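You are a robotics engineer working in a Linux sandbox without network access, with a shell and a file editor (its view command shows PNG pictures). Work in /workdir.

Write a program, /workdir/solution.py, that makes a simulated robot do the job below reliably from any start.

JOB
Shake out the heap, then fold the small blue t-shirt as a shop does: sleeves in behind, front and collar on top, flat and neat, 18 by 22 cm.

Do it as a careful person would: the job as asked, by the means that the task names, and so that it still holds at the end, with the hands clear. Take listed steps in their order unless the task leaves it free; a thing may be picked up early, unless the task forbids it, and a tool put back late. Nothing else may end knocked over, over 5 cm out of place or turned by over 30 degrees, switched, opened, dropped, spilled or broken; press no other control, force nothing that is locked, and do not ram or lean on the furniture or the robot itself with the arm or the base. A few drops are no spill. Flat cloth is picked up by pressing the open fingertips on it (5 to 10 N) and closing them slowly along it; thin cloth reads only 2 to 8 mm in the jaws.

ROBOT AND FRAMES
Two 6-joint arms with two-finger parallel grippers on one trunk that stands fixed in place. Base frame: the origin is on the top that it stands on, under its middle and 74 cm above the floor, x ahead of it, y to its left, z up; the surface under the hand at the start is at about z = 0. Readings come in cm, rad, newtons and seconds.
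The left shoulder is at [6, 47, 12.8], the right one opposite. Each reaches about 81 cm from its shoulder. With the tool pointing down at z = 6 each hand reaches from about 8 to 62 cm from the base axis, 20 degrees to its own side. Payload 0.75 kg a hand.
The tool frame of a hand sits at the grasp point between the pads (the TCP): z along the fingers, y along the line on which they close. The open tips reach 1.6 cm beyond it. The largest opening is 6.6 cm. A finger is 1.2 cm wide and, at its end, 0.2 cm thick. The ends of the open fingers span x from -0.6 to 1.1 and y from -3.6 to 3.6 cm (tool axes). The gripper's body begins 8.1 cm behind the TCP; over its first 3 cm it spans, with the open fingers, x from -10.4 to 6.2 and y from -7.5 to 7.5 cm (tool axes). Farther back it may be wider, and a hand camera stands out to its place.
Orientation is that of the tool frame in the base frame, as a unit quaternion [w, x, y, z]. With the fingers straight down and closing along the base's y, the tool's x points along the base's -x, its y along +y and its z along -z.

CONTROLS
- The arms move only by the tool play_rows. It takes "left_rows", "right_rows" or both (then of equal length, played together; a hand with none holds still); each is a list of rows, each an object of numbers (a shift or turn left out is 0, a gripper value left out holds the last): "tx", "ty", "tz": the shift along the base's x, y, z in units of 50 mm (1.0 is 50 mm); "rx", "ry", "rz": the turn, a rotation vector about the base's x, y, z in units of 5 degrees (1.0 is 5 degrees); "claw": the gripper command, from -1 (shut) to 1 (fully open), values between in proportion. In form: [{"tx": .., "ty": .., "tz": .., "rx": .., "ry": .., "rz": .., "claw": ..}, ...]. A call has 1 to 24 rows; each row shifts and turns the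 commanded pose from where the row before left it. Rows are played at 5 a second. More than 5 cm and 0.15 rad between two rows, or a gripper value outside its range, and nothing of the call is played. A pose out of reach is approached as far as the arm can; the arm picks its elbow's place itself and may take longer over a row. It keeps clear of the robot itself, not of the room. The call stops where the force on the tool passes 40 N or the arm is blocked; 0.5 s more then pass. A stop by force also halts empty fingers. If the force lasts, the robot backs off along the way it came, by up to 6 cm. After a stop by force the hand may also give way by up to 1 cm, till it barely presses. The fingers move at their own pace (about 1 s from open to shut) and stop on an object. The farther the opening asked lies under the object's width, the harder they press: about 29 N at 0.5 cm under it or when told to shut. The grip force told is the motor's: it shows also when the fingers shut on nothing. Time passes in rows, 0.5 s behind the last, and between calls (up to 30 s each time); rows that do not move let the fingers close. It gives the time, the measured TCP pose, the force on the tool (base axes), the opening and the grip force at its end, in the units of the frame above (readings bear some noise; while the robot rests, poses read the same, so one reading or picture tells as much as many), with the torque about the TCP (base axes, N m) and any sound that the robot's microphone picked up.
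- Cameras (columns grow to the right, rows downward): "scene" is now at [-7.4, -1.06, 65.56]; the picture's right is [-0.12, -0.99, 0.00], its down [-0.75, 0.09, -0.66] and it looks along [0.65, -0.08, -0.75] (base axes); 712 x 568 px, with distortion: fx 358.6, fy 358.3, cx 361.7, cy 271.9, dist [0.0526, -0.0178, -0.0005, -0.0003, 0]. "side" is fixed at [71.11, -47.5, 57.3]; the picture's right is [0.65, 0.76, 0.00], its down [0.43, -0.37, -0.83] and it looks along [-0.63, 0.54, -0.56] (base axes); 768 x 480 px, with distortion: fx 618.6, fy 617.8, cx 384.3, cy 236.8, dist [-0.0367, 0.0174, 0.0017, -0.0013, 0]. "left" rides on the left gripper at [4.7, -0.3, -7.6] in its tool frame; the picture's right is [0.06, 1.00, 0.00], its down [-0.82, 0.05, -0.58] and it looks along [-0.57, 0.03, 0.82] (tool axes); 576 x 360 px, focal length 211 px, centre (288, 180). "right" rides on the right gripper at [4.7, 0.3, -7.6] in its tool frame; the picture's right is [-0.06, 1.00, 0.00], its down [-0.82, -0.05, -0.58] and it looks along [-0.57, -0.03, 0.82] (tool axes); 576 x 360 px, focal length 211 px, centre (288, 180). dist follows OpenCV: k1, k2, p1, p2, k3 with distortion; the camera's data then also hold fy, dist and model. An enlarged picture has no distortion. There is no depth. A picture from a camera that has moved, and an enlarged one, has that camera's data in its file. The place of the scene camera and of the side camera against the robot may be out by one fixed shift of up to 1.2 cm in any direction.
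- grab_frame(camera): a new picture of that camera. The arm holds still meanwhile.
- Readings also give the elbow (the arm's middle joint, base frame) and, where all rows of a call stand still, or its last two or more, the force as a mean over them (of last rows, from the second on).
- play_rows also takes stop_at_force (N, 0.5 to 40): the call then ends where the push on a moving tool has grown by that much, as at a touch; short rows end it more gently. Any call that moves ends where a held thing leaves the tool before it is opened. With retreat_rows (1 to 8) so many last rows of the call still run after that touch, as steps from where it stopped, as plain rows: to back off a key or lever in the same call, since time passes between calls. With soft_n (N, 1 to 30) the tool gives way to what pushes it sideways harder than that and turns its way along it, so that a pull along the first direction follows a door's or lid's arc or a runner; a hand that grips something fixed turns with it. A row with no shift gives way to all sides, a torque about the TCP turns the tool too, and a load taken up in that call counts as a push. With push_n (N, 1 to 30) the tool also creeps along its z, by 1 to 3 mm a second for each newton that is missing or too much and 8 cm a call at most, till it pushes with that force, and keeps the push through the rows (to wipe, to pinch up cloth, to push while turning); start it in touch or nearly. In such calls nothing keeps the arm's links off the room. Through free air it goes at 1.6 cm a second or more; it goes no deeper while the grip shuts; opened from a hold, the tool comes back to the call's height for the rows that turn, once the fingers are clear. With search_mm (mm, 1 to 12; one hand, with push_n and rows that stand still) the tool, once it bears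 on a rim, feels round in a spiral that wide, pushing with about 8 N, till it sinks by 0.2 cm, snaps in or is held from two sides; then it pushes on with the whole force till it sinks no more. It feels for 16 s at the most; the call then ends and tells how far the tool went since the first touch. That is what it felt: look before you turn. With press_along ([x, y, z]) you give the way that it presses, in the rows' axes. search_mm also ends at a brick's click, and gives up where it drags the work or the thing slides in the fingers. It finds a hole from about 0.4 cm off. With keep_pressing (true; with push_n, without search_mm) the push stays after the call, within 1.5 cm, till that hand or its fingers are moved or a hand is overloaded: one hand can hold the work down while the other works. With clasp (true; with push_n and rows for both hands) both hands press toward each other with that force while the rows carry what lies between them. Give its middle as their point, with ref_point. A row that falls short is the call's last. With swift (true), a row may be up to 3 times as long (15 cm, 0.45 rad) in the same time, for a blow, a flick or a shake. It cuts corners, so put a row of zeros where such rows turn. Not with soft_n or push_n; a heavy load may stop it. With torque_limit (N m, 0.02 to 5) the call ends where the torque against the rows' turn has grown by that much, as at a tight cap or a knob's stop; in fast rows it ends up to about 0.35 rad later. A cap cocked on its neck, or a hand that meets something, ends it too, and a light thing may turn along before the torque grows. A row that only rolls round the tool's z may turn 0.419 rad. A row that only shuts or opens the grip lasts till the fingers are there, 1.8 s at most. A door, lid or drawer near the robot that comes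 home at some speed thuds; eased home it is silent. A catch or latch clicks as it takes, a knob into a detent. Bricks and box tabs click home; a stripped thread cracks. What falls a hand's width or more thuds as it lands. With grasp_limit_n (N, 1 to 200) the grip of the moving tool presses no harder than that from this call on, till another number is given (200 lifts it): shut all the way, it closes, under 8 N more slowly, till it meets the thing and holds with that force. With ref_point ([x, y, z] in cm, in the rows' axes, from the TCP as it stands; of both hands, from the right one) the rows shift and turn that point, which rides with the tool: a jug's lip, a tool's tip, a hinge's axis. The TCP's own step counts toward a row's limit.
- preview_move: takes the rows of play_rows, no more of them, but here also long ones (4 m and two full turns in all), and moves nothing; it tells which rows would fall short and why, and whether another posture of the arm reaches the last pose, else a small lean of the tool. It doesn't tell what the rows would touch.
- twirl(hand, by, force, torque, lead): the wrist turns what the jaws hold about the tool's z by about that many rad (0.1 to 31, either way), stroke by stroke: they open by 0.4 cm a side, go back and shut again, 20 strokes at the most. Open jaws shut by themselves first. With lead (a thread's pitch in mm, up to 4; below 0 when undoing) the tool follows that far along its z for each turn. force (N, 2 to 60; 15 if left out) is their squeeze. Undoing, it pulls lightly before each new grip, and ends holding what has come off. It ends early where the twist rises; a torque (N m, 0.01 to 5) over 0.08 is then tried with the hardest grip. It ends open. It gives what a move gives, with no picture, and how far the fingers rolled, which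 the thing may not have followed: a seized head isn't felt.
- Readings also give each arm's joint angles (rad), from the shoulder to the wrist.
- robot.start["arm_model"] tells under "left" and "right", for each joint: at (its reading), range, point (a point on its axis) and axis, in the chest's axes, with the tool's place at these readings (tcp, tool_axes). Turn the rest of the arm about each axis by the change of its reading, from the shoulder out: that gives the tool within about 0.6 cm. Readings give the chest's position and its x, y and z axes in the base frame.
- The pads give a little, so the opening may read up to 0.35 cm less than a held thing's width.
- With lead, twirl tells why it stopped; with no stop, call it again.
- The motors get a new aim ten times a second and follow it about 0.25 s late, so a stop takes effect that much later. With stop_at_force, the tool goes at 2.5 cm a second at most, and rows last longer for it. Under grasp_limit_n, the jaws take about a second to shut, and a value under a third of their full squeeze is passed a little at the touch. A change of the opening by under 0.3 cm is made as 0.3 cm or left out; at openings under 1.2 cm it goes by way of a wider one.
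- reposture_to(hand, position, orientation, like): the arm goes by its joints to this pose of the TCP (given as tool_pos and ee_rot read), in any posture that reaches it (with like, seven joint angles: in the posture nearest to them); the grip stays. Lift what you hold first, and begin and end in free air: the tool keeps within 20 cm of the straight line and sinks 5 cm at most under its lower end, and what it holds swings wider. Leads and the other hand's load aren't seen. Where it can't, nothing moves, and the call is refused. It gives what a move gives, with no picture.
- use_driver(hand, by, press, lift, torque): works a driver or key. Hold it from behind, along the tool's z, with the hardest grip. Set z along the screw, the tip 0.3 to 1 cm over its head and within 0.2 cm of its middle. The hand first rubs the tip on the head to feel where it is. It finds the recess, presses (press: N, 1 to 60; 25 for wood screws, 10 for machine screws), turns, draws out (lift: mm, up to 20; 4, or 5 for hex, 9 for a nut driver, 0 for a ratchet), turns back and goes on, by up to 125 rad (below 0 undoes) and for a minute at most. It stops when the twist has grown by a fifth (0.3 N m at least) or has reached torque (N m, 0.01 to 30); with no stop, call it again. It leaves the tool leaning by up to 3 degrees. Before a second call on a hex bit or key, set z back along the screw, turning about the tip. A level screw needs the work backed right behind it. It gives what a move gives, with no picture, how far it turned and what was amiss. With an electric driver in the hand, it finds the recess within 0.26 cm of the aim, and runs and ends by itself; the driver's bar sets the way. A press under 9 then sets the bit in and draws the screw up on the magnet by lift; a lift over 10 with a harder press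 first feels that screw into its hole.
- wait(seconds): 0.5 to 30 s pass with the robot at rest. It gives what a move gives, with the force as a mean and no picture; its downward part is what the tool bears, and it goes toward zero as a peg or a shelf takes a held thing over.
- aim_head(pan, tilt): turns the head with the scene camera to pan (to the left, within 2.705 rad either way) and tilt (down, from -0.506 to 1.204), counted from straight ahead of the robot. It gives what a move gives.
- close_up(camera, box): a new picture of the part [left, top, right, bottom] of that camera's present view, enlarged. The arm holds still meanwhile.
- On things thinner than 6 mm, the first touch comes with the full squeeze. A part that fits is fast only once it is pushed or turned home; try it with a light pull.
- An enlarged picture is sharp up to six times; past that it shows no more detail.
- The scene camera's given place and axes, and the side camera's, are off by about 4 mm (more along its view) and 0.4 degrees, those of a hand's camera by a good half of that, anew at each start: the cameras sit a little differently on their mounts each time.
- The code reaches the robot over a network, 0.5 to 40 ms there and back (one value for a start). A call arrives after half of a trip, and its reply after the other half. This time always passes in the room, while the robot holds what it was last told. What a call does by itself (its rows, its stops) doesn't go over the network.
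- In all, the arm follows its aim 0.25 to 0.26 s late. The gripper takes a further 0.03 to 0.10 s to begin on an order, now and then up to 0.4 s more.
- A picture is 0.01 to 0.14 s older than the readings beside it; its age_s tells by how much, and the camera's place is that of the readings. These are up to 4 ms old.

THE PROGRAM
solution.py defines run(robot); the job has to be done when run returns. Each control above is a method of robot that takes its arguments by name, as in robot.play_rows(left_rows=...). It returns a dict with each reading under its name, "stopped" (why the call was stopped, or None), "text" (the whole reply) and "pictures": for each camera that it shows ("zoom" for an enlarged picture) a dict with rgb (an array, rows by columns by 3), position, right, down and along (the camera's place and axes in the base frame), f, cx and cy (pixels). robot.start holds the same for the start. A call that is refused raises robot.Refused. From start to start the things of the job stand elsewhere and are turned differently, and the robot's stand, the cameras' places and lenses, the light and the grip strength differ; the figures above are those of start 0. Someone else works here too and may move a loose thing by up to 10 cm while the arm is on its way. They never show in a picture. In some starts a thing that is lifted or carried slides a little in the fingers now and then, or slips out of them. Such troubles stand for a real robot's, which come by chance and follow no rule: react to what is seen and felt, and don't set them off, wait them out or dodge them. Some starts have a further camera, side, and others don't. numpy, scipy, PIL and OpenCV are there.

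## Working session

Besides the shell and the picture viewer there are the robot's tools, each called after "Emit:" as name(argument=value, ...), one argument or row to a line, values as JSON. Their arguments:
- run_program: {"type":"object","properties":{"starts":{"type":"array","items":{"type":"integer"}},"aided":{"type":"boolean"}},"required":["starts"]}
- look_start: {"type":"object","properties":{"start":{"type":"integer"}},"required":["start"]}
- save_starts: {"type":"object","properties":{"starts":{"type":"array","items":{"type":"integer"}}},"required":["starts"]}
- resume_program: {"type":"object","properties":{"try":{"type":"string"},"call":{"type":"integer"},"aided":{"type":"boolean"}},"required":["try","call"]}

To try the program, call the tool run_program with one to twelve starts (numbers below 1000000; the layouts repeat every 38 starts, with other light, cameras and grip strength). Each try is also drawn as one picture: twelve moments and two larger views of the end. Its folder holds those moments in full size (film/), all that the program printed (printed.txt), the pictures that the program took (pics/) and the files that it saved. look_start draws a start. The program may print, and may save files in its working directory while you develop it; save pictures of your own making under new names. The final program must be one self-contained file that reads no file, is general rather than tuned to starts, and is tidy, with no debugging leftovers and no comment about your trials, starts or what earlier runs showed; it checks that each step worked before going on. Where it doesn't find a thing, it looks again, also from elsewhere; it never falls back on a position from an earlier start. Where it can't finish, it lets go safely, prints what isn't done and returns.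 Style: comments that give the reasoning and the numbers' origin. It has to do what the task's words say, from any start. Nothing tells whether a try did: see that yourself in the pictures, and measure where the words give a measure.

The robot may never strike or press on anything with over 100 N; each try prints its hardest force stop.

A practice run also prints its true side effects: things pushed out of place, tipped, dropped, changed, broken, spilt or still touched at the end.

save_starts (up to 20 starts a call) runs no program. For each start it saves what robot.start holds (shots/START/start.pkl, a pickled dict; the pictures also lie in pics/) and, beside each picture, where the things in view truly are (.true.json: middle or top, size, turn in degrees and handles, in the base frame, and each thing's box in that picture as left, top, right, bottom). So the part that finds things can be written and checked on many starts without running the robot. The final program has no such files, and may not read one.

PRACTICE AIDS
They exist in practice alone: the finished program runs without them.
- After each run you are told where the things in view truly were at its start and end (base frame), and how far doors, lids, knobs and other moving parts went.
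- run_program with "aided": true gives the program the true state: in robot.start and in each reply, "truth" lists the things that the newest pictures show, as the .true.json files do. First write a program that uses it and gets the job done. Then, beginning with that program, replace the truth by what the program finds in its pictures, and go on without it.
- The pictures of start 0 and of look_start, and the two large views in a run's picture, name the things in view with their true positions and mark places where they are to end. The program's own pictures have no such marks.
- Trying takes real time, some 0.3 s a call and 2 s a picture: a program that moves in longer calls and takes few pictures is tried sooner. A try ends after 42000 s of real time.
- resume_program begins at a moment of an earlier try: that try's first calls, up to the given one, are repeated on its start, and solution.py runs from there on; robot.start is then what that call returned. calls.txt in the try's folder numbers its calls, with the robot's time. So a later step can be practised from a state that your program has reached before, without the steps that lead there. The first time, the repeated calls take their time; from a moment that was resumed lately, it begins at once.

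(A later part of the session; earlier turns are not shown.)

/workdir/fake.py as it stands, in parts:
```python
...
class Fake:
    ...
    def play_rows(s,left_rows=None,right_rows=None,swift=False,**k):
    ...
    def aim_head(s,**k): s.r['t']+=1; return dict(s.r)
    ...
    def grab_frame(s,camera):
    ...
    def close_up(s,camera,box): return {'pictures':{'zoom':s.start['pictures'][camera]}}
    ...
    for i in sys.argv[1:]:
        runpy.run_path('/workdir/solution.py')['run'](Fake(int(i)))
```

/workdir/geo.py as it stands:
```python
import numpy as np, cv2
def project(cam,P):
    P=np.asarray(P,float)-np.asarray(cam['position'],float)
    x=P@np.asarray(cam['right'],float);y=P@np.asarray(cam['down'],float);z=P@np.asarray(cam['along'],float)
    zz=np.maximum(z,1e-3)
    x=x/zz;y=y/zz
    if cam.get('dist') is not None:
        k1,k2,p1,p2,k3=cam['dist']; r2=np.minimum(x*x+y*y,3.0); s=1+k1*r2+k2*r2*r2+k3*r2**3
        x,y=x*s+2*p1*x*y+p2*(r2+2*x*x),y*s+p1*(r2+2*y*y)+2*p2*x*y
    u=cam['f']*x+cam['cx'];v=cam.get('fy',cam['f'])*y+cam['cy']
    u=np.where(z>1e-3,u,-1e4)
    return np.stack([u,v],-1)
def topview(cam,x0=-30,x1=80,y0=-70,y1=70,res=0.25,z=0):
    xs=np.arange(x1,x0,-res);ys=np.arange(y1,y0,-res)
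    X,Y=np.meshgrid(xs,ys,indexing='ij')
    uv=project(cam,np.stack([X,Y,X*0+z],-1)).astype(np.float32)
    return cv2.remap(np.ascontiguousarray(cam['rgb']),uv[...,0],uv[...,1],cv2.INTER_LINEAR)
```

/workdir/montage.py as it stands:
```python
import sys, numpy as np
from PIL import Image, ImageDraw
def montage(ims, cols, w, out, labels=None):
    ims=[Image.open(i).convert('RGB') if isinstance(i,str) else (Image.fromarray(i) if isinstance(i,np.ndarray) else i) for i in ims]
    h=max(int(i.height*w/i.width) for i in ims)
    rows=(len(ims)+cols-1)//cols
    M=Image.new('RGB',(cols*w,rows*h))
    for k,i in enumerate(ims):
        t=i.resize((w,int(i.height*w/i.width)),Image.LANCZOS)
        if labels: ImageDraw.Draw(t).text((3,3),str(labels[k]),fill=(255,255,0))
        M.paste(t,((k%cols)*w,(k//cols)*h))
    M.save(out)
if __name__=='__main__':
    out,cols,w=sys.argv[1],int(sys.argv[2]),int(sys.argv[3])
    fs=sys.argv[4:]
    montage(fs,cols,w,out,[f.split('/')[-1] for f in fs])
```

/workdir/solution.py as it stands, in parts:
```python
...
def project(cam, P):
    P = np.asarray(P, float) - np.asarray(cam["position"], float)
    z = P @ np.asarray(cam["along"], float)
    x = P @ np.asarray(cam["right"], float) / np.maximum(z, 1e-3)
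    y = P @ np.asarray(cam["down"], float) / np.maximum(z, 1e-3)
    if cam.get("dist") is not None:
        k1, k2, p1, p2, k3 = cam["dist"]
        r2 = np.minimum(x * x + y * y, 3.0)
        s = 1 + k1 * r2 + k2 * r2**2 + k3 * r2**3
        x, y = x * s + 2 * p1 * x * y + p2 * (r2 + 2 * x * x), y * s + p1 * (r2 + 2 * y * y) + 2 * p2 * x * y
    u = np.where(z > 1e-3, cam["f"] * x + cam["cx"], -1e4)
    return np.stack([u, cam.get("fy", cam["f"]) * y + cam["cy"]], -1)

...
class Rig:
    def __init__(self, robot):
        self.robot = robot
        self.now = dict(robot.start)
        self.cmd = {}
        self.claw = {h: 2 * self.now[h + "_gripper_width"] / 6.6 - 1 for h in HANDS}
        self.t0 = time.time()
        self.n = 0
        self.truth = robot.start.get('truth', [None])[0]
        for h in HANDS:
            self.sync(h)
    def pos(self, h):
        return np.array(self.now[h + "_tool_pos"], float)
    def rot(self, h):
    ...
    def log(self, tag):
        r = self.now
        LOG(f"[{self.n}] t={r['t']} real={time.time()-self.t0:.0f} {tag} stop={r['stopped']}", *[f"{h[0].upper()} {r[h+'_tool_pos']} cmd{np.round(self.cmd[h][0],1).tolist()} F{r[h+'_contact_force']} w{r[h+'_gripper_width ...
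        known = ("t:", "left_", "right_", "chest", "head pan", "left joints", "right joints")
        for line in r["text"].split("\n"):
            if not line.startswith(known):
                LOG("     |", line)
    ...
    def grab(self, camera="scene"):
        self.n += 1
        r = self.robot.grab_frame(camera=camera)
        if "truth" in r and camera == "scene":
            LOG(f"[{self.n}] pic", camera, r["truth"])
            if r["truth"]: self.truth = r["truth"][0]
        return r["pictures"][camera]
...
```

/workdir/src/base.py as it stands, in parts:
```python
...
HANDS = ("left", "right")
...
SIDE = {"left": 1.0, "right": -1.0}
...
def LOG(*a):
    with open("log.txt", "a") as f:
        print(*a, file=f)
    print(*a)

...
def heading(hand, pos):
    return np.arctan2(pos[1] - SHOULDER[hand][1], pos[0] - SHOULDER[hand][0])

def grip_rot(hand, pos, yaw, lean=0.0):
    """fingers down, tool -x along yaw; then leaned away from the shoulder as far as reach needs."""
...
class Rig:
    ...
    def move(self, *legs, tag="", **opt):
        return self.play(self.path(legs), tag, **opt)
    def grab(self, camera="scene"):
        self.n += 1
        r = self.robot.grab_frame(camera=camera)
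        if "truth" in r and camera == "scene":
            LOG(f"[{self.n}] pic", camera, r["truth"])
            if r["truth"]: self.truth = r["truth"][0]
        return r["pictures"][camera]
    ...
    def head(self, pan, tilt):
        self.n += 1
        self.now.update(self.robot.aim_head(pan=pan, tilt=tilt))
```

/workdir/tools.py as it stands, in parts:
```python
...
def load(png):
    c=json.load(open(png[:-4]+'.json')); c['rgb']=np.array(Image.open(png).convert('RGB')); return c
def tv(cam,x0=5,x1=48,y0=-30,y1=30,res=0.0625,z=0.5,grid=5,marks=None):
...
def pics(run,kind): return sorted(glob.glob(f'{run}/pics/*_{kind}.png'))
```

View /workdir/v/a.png

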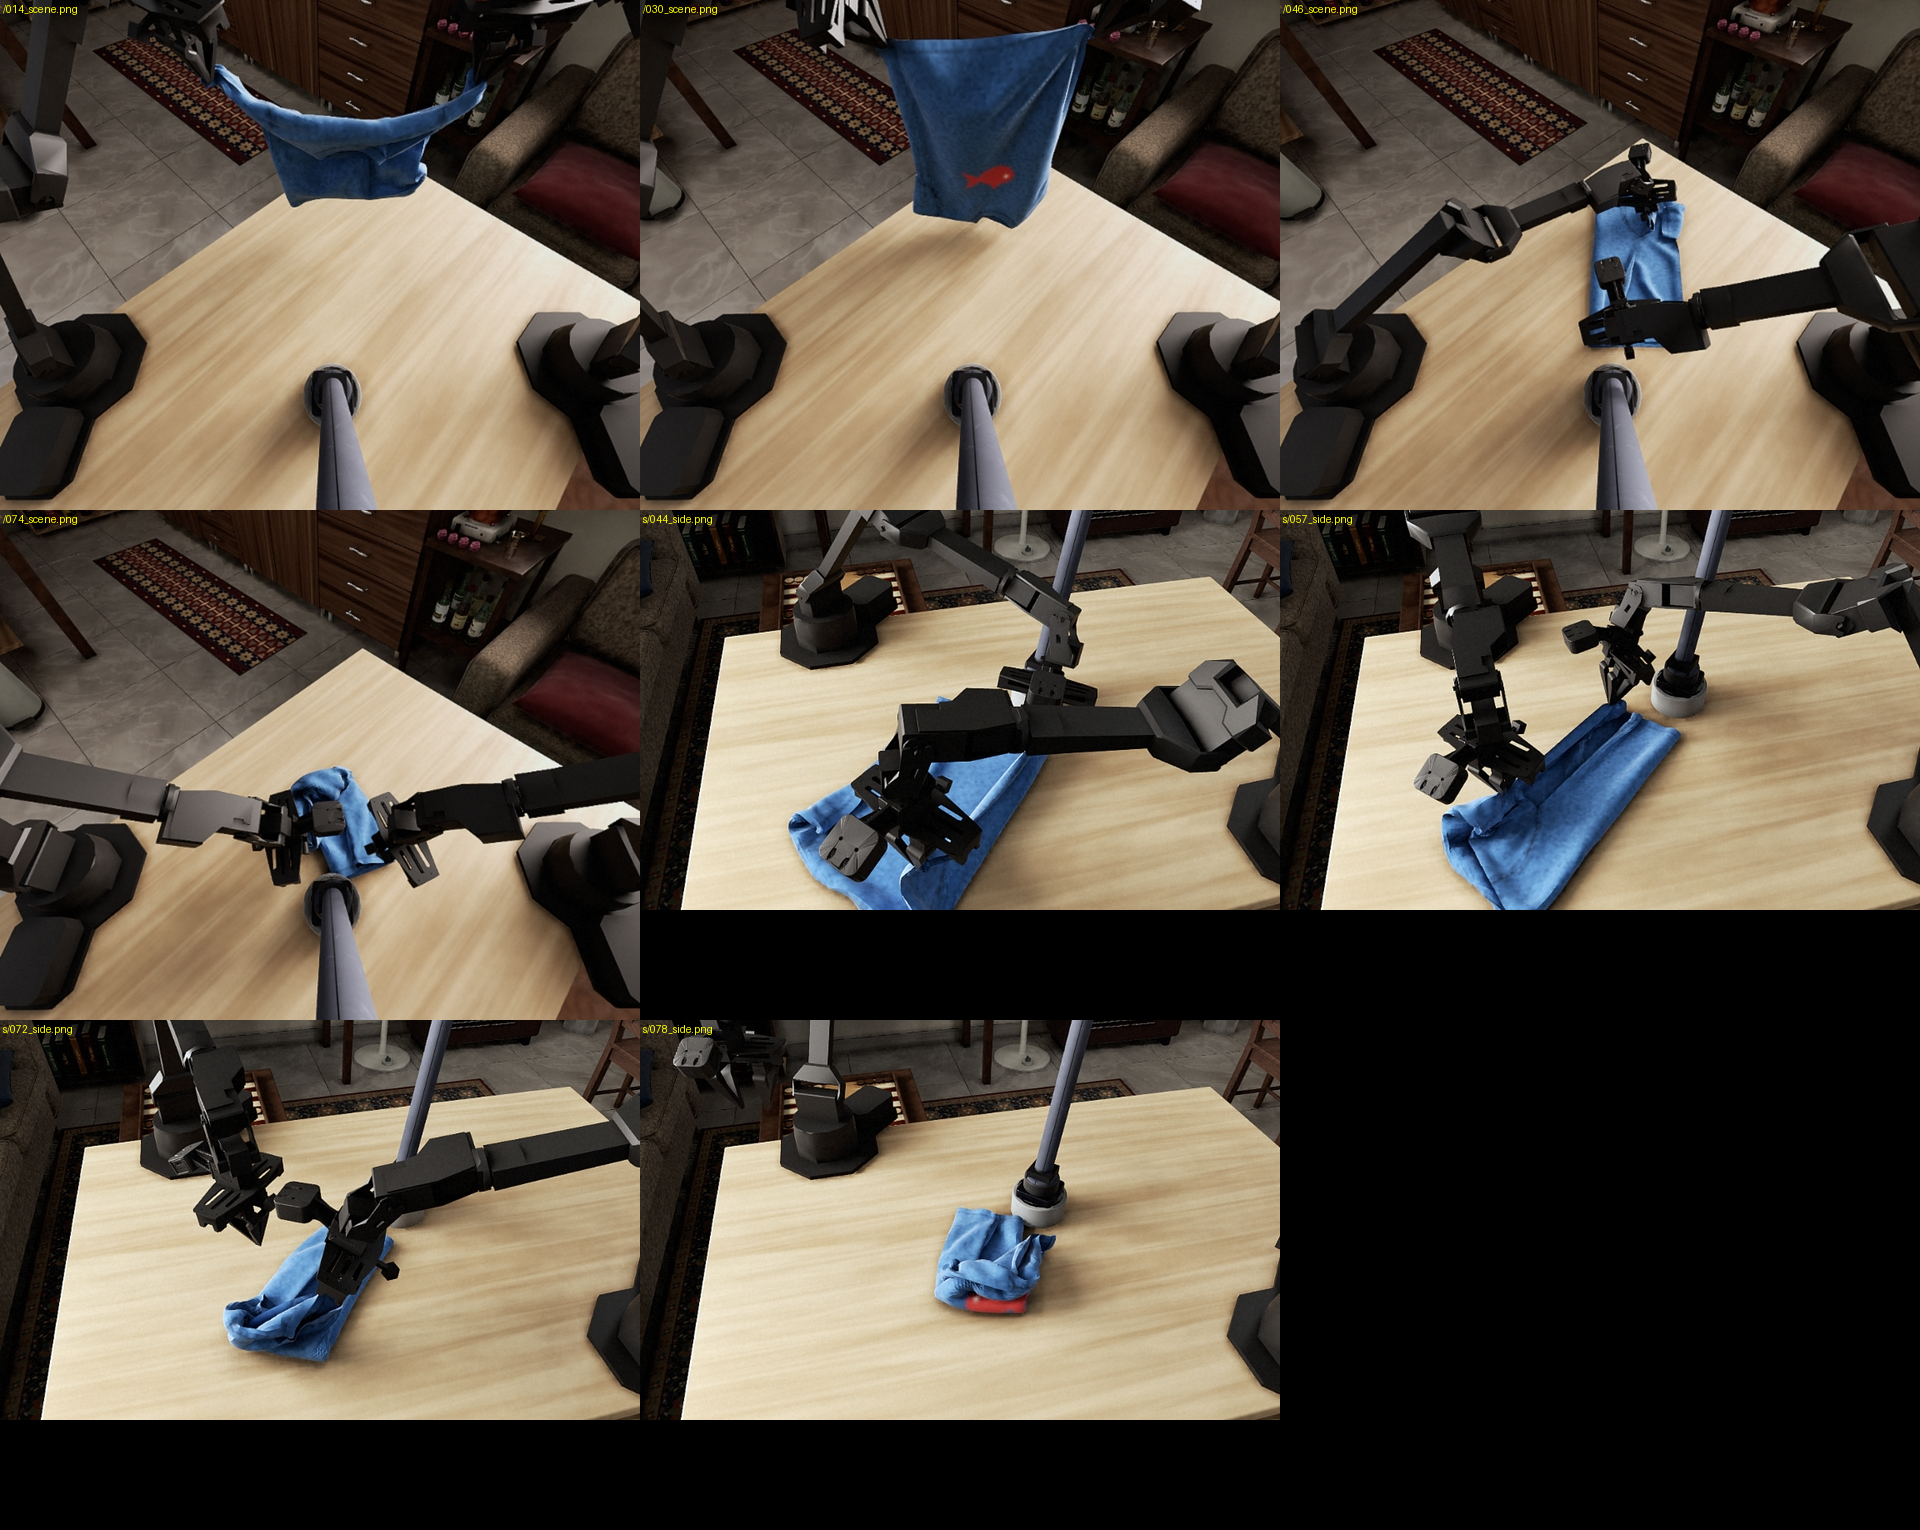

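```bash
cd /workdir; python3 - <<'E'
import pickle
s=pickle.load(open('shots/0/start.pkl','rb'))
for h in('left','right'):
    print([ (j['range']) for j in s['arm_model'][h]['joints']] if 'joints' in s['arm_model'][h] else s['arm_model'][h])
E
sed 's/^    print(\*a)$//' src/base.py > /tmp/b.py; cat /tmp/b.py - > solution.py <<'E'

def run(robot):
    rig = Rig(robot)
    P = {h: np.array([27.0, 35.0 * SIDE[h], 20.0]) for h in HANDS}
    rig.move((4.8, {h: (P[h], grip_rot(h, P[h], heading(h, P[h])), None) for h in HANDS}), tag="park")
    rig.head(0, 0.85)
    rig.grab()
E
```

```text
{'at': [1.09834, 0.61558, 0.0, 0.64368, 0.00087, 1.89735, 1.09607], 'range': [[-3.05433, 3.05433], [-1.81514, 1.22173], [0.0, 0.0], [0.03491, 3.10669], [-3.05433, 3.05433], [-1.8326, 2.19911], [-3.05433, 3.05433]], 'point': [[6.0, 47.0, -4.8], [6.0, 47.0, 0.0], [6.0, 47.0, 0.0], [16.09, 27.25, 21.06], [24.76, 10.29, 27.19], [29.09, 1.82, 30.25], [29.01, 1.95, 19.78]], 'axis': [[0.0, 0.0, -1.0], [0.8905, 0.455, 0.0], [0.0, 0.0, 0.0], [0.8905, 0.455, 0.0], [-0.4331, 0.8476, -0.3065], [0.8906, 0.4548, -0.0008], [0.0075, -0.0129, 0.9999]], 'slides': [False, False, False, False, False, False, False], 'tcp': [28.95, 2.08, 10.28], 'tool_axes': [[-1.0, 0.0018, 0.0068], [0.0019, 0.9999, 0.0129], [-0.0067, 0.0129, -0.9999]]}
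{'at': [0.51871, -0.02391, 0.0, 1.45107, -0.00122, 1.72386, 0.51592], 'range': [[-3.05433, 3.05433], [-1.81514, 1.22173], [0.0, 0.0], [0.03491, 3.10669], [-3.05433, 3.05433], [-1.8326, 2.19911], [-3.05433, 3.05433]], 'point': [[6.0, -47.0, -4.8], [6.0, -47.0, 0.0], [6.0, -47.0, 0.0], [10.55, -44.41, 30.14], [27.74, -34.59, 33.0], [36.33, -29.69, 34.44], [36.25, -29.75, 23.96]], 'axis': [[0.0, 0.0, 1.0], [-0.4957, 0.8685, 0.0], [0.0, 0.0, 0.0], [-0.4957, 0.8685, 0.0], [0.8595, 0.4906, 0.1432], [-0.4956, 0.8686, -0.0012], [-0.0075, -0.0057, -1.0]], 'slides': [False, False, False, False, False, False, False], 'tcp': [36.19, -29.8, 14.46], 'tool_axes': [[-1.0, -0.0018, 0.0067], [-0.0018, 1.0, -0.0057], [-0.0067, -0.0057, -1.0]]}
```

Emit:
run_program(
  starts=[40,41,42,45,47,60,62,64,66,69,72,75],
  aided=true,
)

```text
start 40: the program ran to its end; ended at 3 s after 3 calls; force stops 0; side effects: none; picture: runs/008_start40/film.png
truly, at the start (base frame, cm): small blue t-shirt middle [18.6, -25.0, 2.8], its own corners (two of the hem, then the upper outer ends) [[24.2, -28.5, 0.2], [23.9, -19.3, 0.2], [21.8, -15.8, 0.1], [20.5, -34.1, 0.1]], the middle of its top edge [9.6, -20.2, 0.2], 20% lying open
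truly, at the end (base frame, cm): small blue t-shirt middle [18.6, -25.0, 2.8], its own corners (two of the hem, then the upper outer ends) [[24.2, -28.5, 0.2], [23.9, -19.3, 0.2], [21.8, -15.8, 0.1], [20.5, -34.1, 0.1]], the middle of its top edge [9.6, -20.2, 0.2], 20% lying open

start 41: the program ran to its end; ended at 3 s after 3 calls; force stops 0; side effects: none; picture: runs/008_start41/film.png
truly, at the start (base frame, cm): small blue t-shirt middle [33.4, 1.9, 2.8], its own corners (two of the hem, then the upper outer ends) [[38.6, 5.8, 0.2], [29.9, 8.8, 0.2], [25.9, 8.0, 0.1], [42.6, 0.4, 0.1]], the middle of its top edge [25.7, -4.9, 0.2], 21% lying open
truly, at the end (base frame, cm): small blue t-shirt middle [33.4, 1.9, 2.8], its own corners (two of the hem, then the upper outer ends) [[38.6, 5.8, 0.2], [29.9, 8.8, 0.2], [25.9, 8.0, 0.1], [42.6, 0.4, 0.1]], the middle of its top edge [25.7, -4.9, 0.2], 21% lying open

start 42: the program ran to its end; ended at 3 s after 3 calls; force stops 0; side effects: none; picture: runs/008_start42/film.png
truly, at the start (base frame, cm): small blue t-shirt middle [24.9, -25.3, 2.8], its own corners (two of the hem, then the upper outer ends) [[31.4, -25.4, 0.2], [26.5, -17.7, 0.2], [22.9, -15.8, 0.1], [31.2, -32.2, 0.1]], the middle of its top edge [14.7, -25.8, 0.2], 20% lying open
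truly, at the end (base frame, cm): small blue t-shirt middle [24.9, -25.3, 2.8], its own corners (two of the hem, then the upper outer ends) [[31.4, -25.4, 0.2], [26.5, -17.7, 0.2], [22.9, -15.8, 0.1], [31.2, -32.2, 0.1]], the middle of its top edge [14.7, -25.8, 0.2], 20% lying open

start 45: the program ran to its end; ended at 3 s after 3 calls; force stops 0; side effects: none; picture: runs/008_start45/film.png
truly, at the start (base frame, cm): small blue t-shirt middle [18.8, 14.6, 2.8], its own corners (two of the hem, then the upper outer ends) [[12.3, 14.9, 0.2], [17.0, 7.1, 0.2], [20.6, 5.1, 0.1], [12.7, 21.7, 0.1]], the middle of its top edge [29.0, 14.8, 0.2], 20% lying open
truly, at the end (base frame, cm): small blue t-shirt middle [18.8, 14.6, 2.8], its own corners (two of the hem, then the upper outer ends) [[12.3, 14.9, 0.2], [17.0, 7.1, 0.2], [20.6, 5.1, 0.1], [12.7, 21.7, 0.1]], the middle of its top edge [29.0, 14.8, 0.2], 20% lying open

start 47: the program ran to its end; ended at 3 s after 3 calls; force stops 0; side effects: none; picture: runs/008_start47/film.png
truly, at the start (base frame, cm): small blue t-shirt middle [20.5, -20.3, 2.8], its own corners (two of the hem, then the upper outer ends) [[24.6, -25.4, 0.2], [27.3, -16.6, 0.2], [26.5, -12.7, 0.1], [19.3, -29.5, 0.1]], the middle of its top edge [13.6, -12.8, 0.2], 21% lying open
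truly, at the end (base frame, cm): small blue t-shirt middle [20.5, -20.3, 2.8], its own corners (two of the hem, then the upper outer ends) [[24.6, -25.4, 0.2], [27.3, -16.6, 0.2], [26.5, -12.7, 0.1], [19.3, -29.5, 0.1]], the middle of its top edge [13.6, -12.8, 0.2], 21% lying open

start 60: the program ran to its end; ended at 3 s after 3 calls; force stops 0; side effects: none; picture: runs/008_start60/film.png
truly, at the start (base frame, cm): small blue t-shirt middle [14.7, -20.7, 2.8], its own corners (two of the hem, then the upper outer ends) [[21.2, -20.0, 0.2], [15.3, -13.0, 0.2], [11.5, -11.6, 0.1], [21.8, -26.7, 0.1]], the middle of its top edge [4.6, -22.5, 0.2], 20% lying open
truly, at the end (base frame, cm): small blue t-shirt middle [14.7, -20.7, 2.8], its own corners (two of the hem, then the upper outer ends) [[21.2, -20.0, 0.2], [15.3, -13.0, 0.2], [11.5, -11.6, 0.1], [21.8, -26.7, 0.1]], the middle of its top edge [4.6, -22.5, 0.2], 20% lying open

start 62: the program ran to its end; ended at 3 s after 3 calls; force stops 0; side effects: none; picture: runs/008_start62/film.png
truly, at the start (base frame, cm): small blue t-shirt middle [39.3, -11.7, 2.8], its own corners (two of the hem, then the upper outer ends) [[44.6, -7.9, 0.2], [36.1, -4.6, 0.2], [32.1, -5.2, 0.1], [48.4, -13.5, 0.1]], the middle of its top edge [31.4, -18.1, 0.2], 21% lying open
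truly, at the end (base frame, cm): small blue t-shirt middle [39.3, -11.7, 2.8], its own corners (two of the hem, then the upper outer ends) [[44.6, -7.9, 0.2], [36.1, -4.6, 0.2], [32.1, -5.2, 0.1], [48.4, -13.5, 0.1]], the middle of its top edge [31.4, -18.1, 0.2], 21% lying open

start 64: the program ran to its end; ended at 3 s after 3 calls; force stops 0; side effects: none; picture: runs/008_start64/film.png
truly, at the start (base frame, cm): small blue t-shirt middle [39.9, -2.2, 2.8], its own corners (two of the hem, then the upper outer ends) [[45.2, 1.7, 0.2], [36.5, 4.7, 0.2], [32.5, 4.0, 0.1], [49.1, -3.8, 0.1]], the middle of its top edge [32.2, -8.9, 0.2], 20% lying open
truly, at the end (base frame, cm): small blue t-shirt middle [39.9, -2.2, 2.8], its own corners (two of the hem, then the upper outer ends) [[45.2, 1.7, 0.2], [36.5, 4.7, 0.2], [32.5, 4.0, 0.1], [49.1, -3.8, 0.1]], the middle of its top edge [32.2, -8.9, 0.2], 20% lying open

start 66: the program ran to its end; ended at 3 s after 3 calls; force stops 0; side effects: none; picture: runs/008_start66/film.png
truly, at the start (base frame, cm): small blue t-shirt middle [37.0, -2.1, 2.8], its own corners (two of the hem, then the upper outer ends) [[40.9, 3.2, 0.2], [31.7, 3.7, 0.2], [28.1, 1.8, 0.1], [46.2, -1.0, 0.1]], the middle of its top edge [31.4, -10.6, 0.2], 21% lying open
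truly, at the end (base frame, cm): small blue t-shirt middle [37.0, -2.1, 2.8], its own corners (two of the hem, then the upper outer ends) [[40.9, 3.2, 0.2], [31.7, 3.7, 0.2], [28.1, 1.8, 0.1], [46.2, -1.0, 0.1]], the middle of its top edge [31.4, -10.6, 0.2], 21% lying open

start 69: the program ran to its end; ended at 3 s after 3 calls; force stops 0; side effects: none; picture: runs/008_start69/film.png
truly, at the start (base frame, cm): small blue t-shirt middle [16.1, -16.6, 2.8], its own corners (two of the hem, then the upper outer ends) [[17.1, -23.0, 0.2], [23.8, -16.8, 0.2], [25.0, -12.9, 0.1], [10.5, -24.0, 0.1]], the middle of its top edge [13.7, -6.6, 0.2], 20% lying open
truly, at the end (base frame, cm): small blue t-shirt middle [16.1, -16.6, 2.8], its own corners (two of the hem, then the upper outer ends) [[17.1, -23.0, 0.2], [23.8, -16.8, 0.2], [25.0, -12.9, 0.1], [10.5, -24.0, 0.1]], the middle of its top edge [13.7, -6.6, 0.2], 20% lying open

start 72: the program ran to its end; ended at 3 s after 3 calls; force stops 0; side effects: none; picture: runs/008_start72/film.png
truly, at the start (base frame, cm): small blue t-shirt middle [24.5, -19.6, 2.8], its own corners (two of the hem, then the upper outer ends) [[30.1, -23.1, 0.2], [29.8, -13.9, 0.2], [27.7, -10.4, 0.1], [26.4, -28.7, 0.1]], the middle of its top edge [15.6, -14.8, 0.2], 20% lying open
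truly, at the end (base frame, cm): small blue t-shirt middle [24.5, -19.6, 2.8], its own corners (two of the hem, then the upper outer ends) [[30.1, -23.1, 0.2], [29.8, -13.9, 0.2], [27.7, -10.4, 0.1], [26.4, -28.7, 0.1]], the middle of its top edge [15.6, -14.8, 0.2], 20% lying open

start 75: the program ran to its end; ended at 3 s after 3 calls; force stops 0; side effects: none; picture: runs/008_start75/film.png
truly, at the start (base frame, cm): small blue t-shirt middle [12.7, -24.1, 2.8], its own corners (two of the hem, then the upper outer ends) [[18.4, -27.2, 0.2], [17.5, -18.1, 0.2], [15.2, -14.8, 0.1], [15.2, -33.1, 0.1]], the middle of its top edge [3.4, -20.0, 0.2], 20% lying open
truly, at the end (base frame, cm): small blue t-shirt middle [12.7, -24.1, 2.8], its own corners (two of the hem, then the upper outer ends) [[18.4, -27.2, 0.2], [17.5, -18.1, 0.2], [15.2, -14.8, 0.1], [15.2, -33.1, 0.1]], the middle of its top edge [3.4, -20.0, 0.2], 20% lying open
```

```bash
cd /workdir; python3 - <<'E'
from tools import *
ims=[];lab=[]
for r in sorted(glob.glob('runs/008*')):
    z=pics(r,'scene')
    ims.append(tv(load(z[-1]),-5,85,-60,60,0.25,z=0,grid=10)); lab.append(r[9:]+'=%d'%(int(r[14:])%38))
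montage(ims,4,480,'v/a.png',lab)
E
```

```text
(no output)
```

View /workdir/v/a.png

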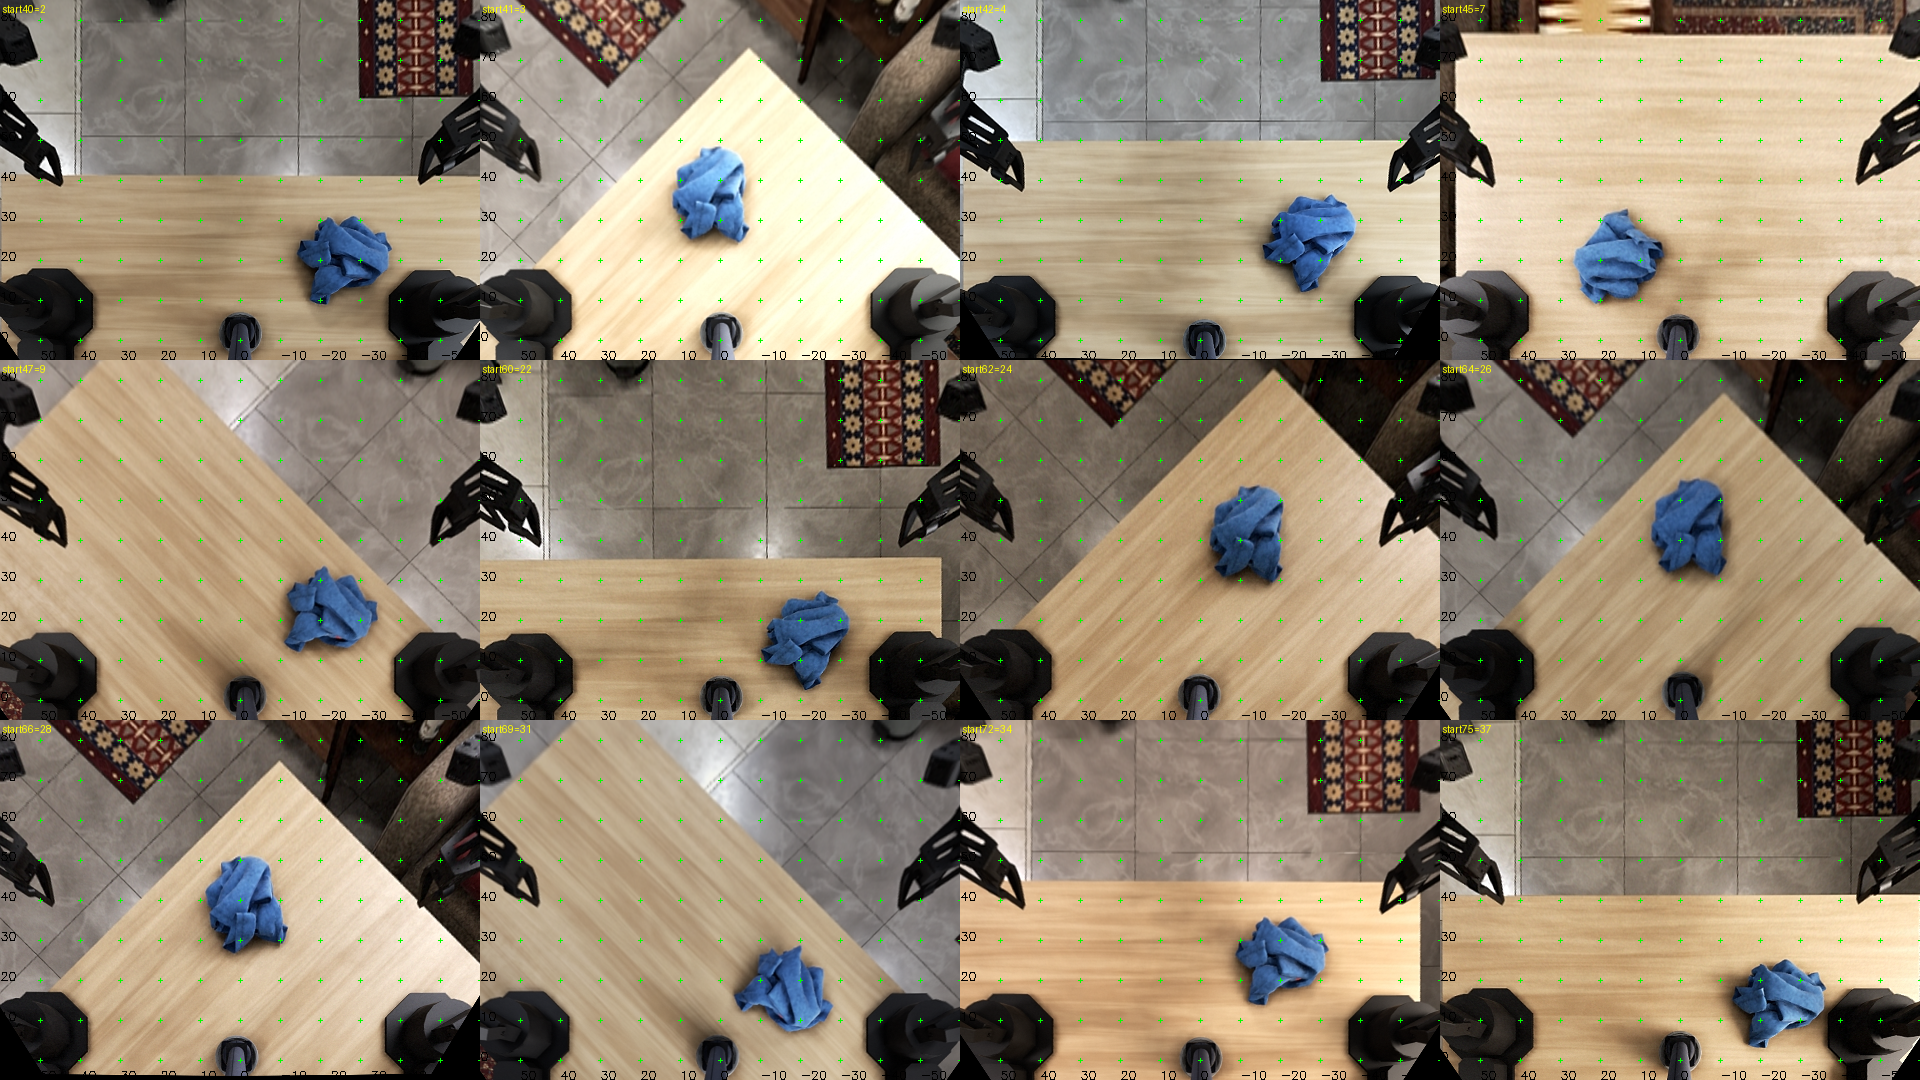

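```bash
mkdir -p /workdir/src && cd /workdir && cat > src/main.py <<'E'
"""Shake out a heaped T-shirt and fold it as a shop does."""
from collections import namedtuple

import cv2
import numpy as np
from scipy import ndimage
from scipy.spatial.transform import Rotation

V = {}  #DEV
def LOG(*a):  #DEV
    with open("log.txt", "a") as f:  #DEV
        print(*[np.round(x, 2).tolist() if isinstance(x, (np.ndarray, float, np.floating)) else x for x in a], file=f)  #DEV

BODY, LENGTH = 31.5, 42.0
WIDE, LONG = 18.0, 22.0

HANDS = ("left", "right")
SIDE = {"left": 1, "right": -1}
HAND = {1: "left", -1: "right"}
UP = np.array([0.0, 0.0, 1.0])


class Mishap(Exception):
    """A step did not work; the hands let go and the shirt is looked at afresh."""


# ---------------------------------------------------------------- geometry

def norm(v):
    return np.linalg.norm(v, axis=-1)


def unit(v):
    return v / np.maximum(norm(v), 1e-9)[..., None]


def wrap(angle):
    return (angle + np.pi) % (2 * np.pi) - np.pi


def bearing(v):
    return np.arctan2(v[..., 1], v[..., 0])


def flat(angle):
    return np.stack([np.cos(angle), np.sin(angle), np.zeros_like(angle)], -1)


def level(point, z):
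    return np.array([point[0], point[1], z], float)


def spin(vectors):
    vectors = np.asarray(vectors, float)
    return Rotation.from_rotvec(vectors.reshape(-1, 3)).as_matrix().reshape(vectors.shape + (3,))


def turns_between(matrices):
    return Rotation.from_matrix(matrices[1:] @ matrices[:-1].transpose(0, 2, 1)).as_rotvec()


def mesh(*axes):
    return np.meshgrid(*axes, indexing="ij")


class Frame:
    """Axes on the table: u runs from the hem toward the collar, w to its left."""

    def __init__(self, origin, angle):
        self.origin, self.angle = level(origin, 0), float(angle)
        self.u, self.w = flat(self.angle), flat(self.angle + np.pi / 2)

    def at(self, u, w, z=0.0):
        u, w, z = (np.asarray(a, float)[..., None] for a in (u, w, z))
        return self.origin + u * self.u + w * self.w + z * UP

    def of(self, points):
        return (points - self.origin) @ self.u, (points - self.origin) @ self.w


# ---------------------------------------------------------------- the arms

SHOULDER = {h: np.array([6.0, 47.0 * SIDE[h], 12.8]) for h in HANDS}
UPPER, FORE, WRIST, FINGER = 30.6, 30.0, 20.0, 1.6
DOWN = np.diag([-1.0, 1.0, -1.0])
GRIPPER = np.array([[0, 0, -1.6, 1.2], [0, 0, -4.6, 2.6], [0, -2.5, -7.6, 2.5], [0, 2.5, -7.6, 2.5],
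                    [0, -5.2, -11.4, 2.8], [0, 5.2, -11.4, 2.8], [0, 0, -11.6, 4], [-7.6, 0, -12.6, 3.6],
                    [4.2, 0, -10.6, 2.4], [0, 0, -16.6, 3.8], [0, 0, -21.6, 3.8]])
FIXTURES = np.array([[0, 0, 2, 5.5], [-0.5, 0, 8, 4], [-2.5, 0, 14, 3], [-4.5, 0, 20, 2.5], [-6, 0, 26, 2.5],
                     [6, 47, 5, 9.5], [6, -47, 5, 9.5]])


def heading(hand, tip):
    return bearing(tip - SHOULDER[hand])


def posture(hand, tip, turn):
    """(how far a pose lies beyond the joints' ranges, the elbow's place)."""
    wrist = tip - (WRIST + FINGER) * turn[..., 2] - SHOULDER[hand]
    far, out = norm(wrist), flat(bearing(wrist))
    span = np.clip(far, 8, UPPER + FORE - 0.01)
    upper = np.arccos(wrist[..., 2] / far) - np.arccos((UPPER**2 + span**2 - FORE**2) / (2 * UPPER * span))
    elbow = UPPER * (np.sin(upper)[..., None] * out + np.cos(upper)[..., None] * UP)
    fore, across = unit(wrist - elbow), np.cross(UP, out)
    along = lambda a, b: (a * b).sum(-1)
    pitch = np.arccos(np.clip(along(fore, turn[..., 2]), -1, 1))
    twist = np.arctan2(along(across, turn[..., 2]), along(np.cross(across, fore), turn[..., 2]))
    roll = np.arctan2(along(fore, turn[..., 1]), -along(fore, turn[..., 0]))
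    beyond = [(far - 59.4) / WRIST, (14 - far) / WRIST, upper - 1.35, pitch - 2.1, 0.25 - pitch,
              abs(twist) - 2.0, abs(roll) - 2.9]
    return np.maximum(beyond, 0).sum(0), SHOULDER[hand] + elbow


def spheres(hand, tip, turn):
    """Balls (x, y, z, radius) that cover the gripper and the forearm."""
    centres = np.asarray(tip)[..., None, :] + GRIPPER[:, :3] @ np.swapaxes(turn, -1, -2)
    wrist, elbow = centres[..., -1:, :], posture(hand, tip, turn)[1][..., None, :]
    centres = np.concatenate([centres, wrist + np.linspace(1 / 6, 1, 6)[:, None] * (elbow - wrist)], -2)
    radii = np.broadcast_to(np.r_[GRIPPER[:, 3], [3.8] * 6][:, None], centres.shape[:-1] + (1,))
    return np.concatenate([centres, radii], -1)


def gap(a, b):
    a, b = a[..., :, None, :], b[..., None, :, :]
    return (norm(a[..., :3] - b[..., :3]) - a[..., 3] - b[..., 3]).min((-1, -2))


def join(angles):
    """The tool's turn from (tilt about x, tilt about y, yaw)."""
    angles = np.asarray(angles, float)
    return spin(angles * [1, 1, 0]) @ spin(angles * UP) @ DOWN


def split(hand, tip, turn):
    """The inverse of join, with the yaw on the side that the wrist can pass through."""
    tilt = unit(np.cross(turn[:, 2], UP)) * np.arccos(np.clip(-turn[2, 2], -1, 1))
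    yaw, ahead = bearing(-(spin(-tilt) @ turn)[:, 0]), heading(hand, tip)
    return np.array([tilt[0], tilt[1], ahead + wrap(yaw - ahead)])


def within_reach(hand, tips, angles):
    """The turns for a path, each leaned in the arm's plane as little as its reach needs."""
    ahead, leans = heading(hand, tips), np.arange(-0.9, 1.5, 0.03)
    angles = np.c_[angles[:, :2], ahead + np.clip(angles[:, 2] - ahead, -2.75, 2.75)]
    turns = spin(flat(ahead - np.pi / 2)[:, None] * leans[:, None]) @ join(angles)[:, None]
    best = np.argmin(50 * posture(hand, tips[:, None], turns)[0] + abs(leans), 1)
    return turns[np.arange(len(tips)), best]


def best_turns(options):
    """(cost, turns) of the cheapest poses that are in reach and clear; options: hand -> (tip, turns, costs)."""
    kept = []
    for hand, (tip, turns, costs) in options.items():
        balls = spheres(hand, tip, turns)
        fine = (posture(hand, tip, turns)[0] == 0) & (gap(balls, FIXTURES) > 1.2)
        fine &= (balls[:, 2:, 2] - balls[:, 2:, 3]).min(1) > 1
        order = np.flatnonzero(fine)[np.argsort(costs[fine])][:250]
        if not len(order):
            return np.inf, None
        kept.append((costs[order], turns[order], balls[order]))
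    if len(kept) == 1:
        return kept[0][0][0], dict.fromkeys(options, kept[0][1][0])
    best, (costs, turns, balls) = (np.inf, None), kept[1]
    for cost, turn, own in zip(*kept[0]):
        if cost + costs[0] >= best[0]:
            break
        free = np.flatnonzero(gap(balls, own) > 1.8)
        if len(free) and cost + costs[free[0]] < best[0]:
            best = cost + costs[free[0]], dict(zip(options, (turn, turns[free[0]])))
    return best


Grip = namedtuple("Grip", "point closing inward")


def plan_pinch(grips):
    """Turns for pinching: both fingertips level, so the tool leans only about the closing line."""
    options = {}
    for hand, grip in grips.items():
        yaw, lean = (a.ravel() for a in mesh(np.radians(np.arange(0, 360, 15)), np.radians(np.arange(-48, 49, 4))))
        off = wrap(2 * yaw) / 2
        yaw = yaw + grip.closing + np.pi / 2
        turns = join(yaw[:, None] * UP) @ spin(lean[:, None] * [0, 1, 0])
        costs = 0.6 * off**2 + 1.5 * lean**2 + 0.04 * wrap(yaw - heading(hand, grip.point))**2
        high = posture(hand, level(grip.point, 4), turns)[0] == 0
        options[hand] = level(grip.point, 0), turns[high], costs[high]
    return best_turns(options)


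def plan_carry(tips, wishes):
    """Turns near the wished ones for holding cloth at these places."""
    steps = np.stack([a.ravel() for a in mesh(*[np.arange(-0.9, 0.91, 0.15)] * 2, np.arange(-1.2, 1.21, 0.3))], -1)
    changes, costs = join(steps) @ DOWN, steps**2 @ [1, 1, 0.5]
    return best_turns({h: (tips[h], changes @ wishes[h], costs) for h in tips})[1] or wishes


Leg = namedtuple("Leg", "step tips turns opening", defaults=(None, None))
FAST = 4.6


class Rig:
    """The robot, steered by the place of the fingertips."""

    def __init__(self, robot):
        self.robot, self.now = robot, dict(robot.start)
        self.n = 0  #DEV

    def turn(self, hand):
        return Rotation.from_quat(np.roll(self.now[hand + "_ee_rot"], -1)).as_matrix()

    def tip(self, hand):
        return np.array(self.now[hand + "_tool_pos"]) + FINGER * self.turn(hand)[:, 2]

    def holds(self, hand):
        return 0.08 < self.now[hand + "_gripper_width"] < 2.4

    def play(self, rows, **options):
        for first in range(0, len(next(iter(rows.values()))), 24):
            self.now.update(self.robot.play_rows(**{h + "_rows": r[first:first + 24] for h, r in rows.items()}, **options))
            self.n += 1; r = self.now  #DEV
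            LOG(f"  [{self.n}] t={r['t']} rows={len(next(iter(rows.values())))} stop={r['stopped']}", *[f"{h[0].upper()} {np.round(self.tip(h), 1).tolist()} F{r[h + '_contact_force']} w{r[h + '_gripper_width']} g{r[h + '_gripper_force']}" for h in rows])  #DEV
            for line in r["text"].split("\n"):  #DEV
                if not line.startswith(("t:", "left_", "right_", "chest", "head pan", "left joints", "right joints")): LOG("     |", line)  #DEV
            if self.now["stopped"]:
                return False
        return True

    def move(self, *legs, swift=False):
        """Follow the legs from the measured pose; False if the call was stopped."""
        hands, scale = list(legs[0].tips), 3 if swift else 1
        rows = {h: [] for h in hands}
        pose = {h: (self.tip(h), self.turn(h)) for h in hands}
        aim = {h: split(h, *pose[h]) for h in hands}
        t = np.linspace(0, 1, 61)
        for leg in legs:
            paths, effort = {}, 0
            for h in hands:
                marks = np.vstack([pose[h][0], leg.tips[h]])
                tips = np.stack([np.interp(t, np.linspace(0, 1, len(marks)), m) for m in marks.T], -1)
                start, aim[h] = aim[h], split(h, tips[-1], leg.turns[h]) if leg.turns else aim[h]
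                turns = within_reach(h, tips, start + t[:, None] * (aim[h] - start))
                turns[0] = pose[h][1]
                paths[h], pose[h] = (tips - FINGER * turns[..., 2], turns), (tips[-1], turns[-1])
                effort = np.maximum(effort, np.maximum(norm(np.diff(tips, axis=0)) / leg.step,
                                                       norm(turns_between(turns)) / (0.135 * scale)))
            effort = np.r_[0, np.cumsum(effort + 1e-6)]
            stops = np.interp(np.linspace(0, effort[-1], int(effort[-1] + 0.9) + 1 or 2), effort, np.arange(len(t)))
            stops = np.unique(np.r_[np.round(stops), len(t) - 1].astype(int))
            moves = {h: np.c_[np.diff(p[stops], axis=0), turns_between(r[stops])] for h, (p, r) in paths.items()}
            parts = np.max([np.maximum(norm(m[:, :3]) / 4.99, norm(m[:, 3:]) / 0.149) for m in moves.values()], 0)
            parts = np.maximum(np.ceil(parts / scale), 1).astype(int)
            for h, m in moves.items():
                for step in np.repeat(m / parts[:, None], parts, 0):
                    row = dict(zip(("tx", "ty", "tz", "rx", "ry", "rz"), (np.r_[step[:3], np.degrees(step[3:])] / 5).tolist()))
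                    rows[h].append(row if leg.opening is None else {**row, "claw": leg.opening / 3.3 - 1})
        LOG("  to", *[pose[h][0] for h in hands])  #DEV
        return self.play(rows, swift=swift)

    def open(self, hands, opening):
        self.play({h: [{"claw": opening / 3.3 - 1}] for h in hands})

    def press_and_shut(self, hands):
        extra = {"grasp_limit_n": 25} if V.get("limit") else {}  #DEV
        self.play({h: [{"tz": 0}] * 4 + [{"claw": -1}] for h in hands}, push_n=6, press_along=[0, 0, -1], **extra)

    def head(self, pan, tilt):
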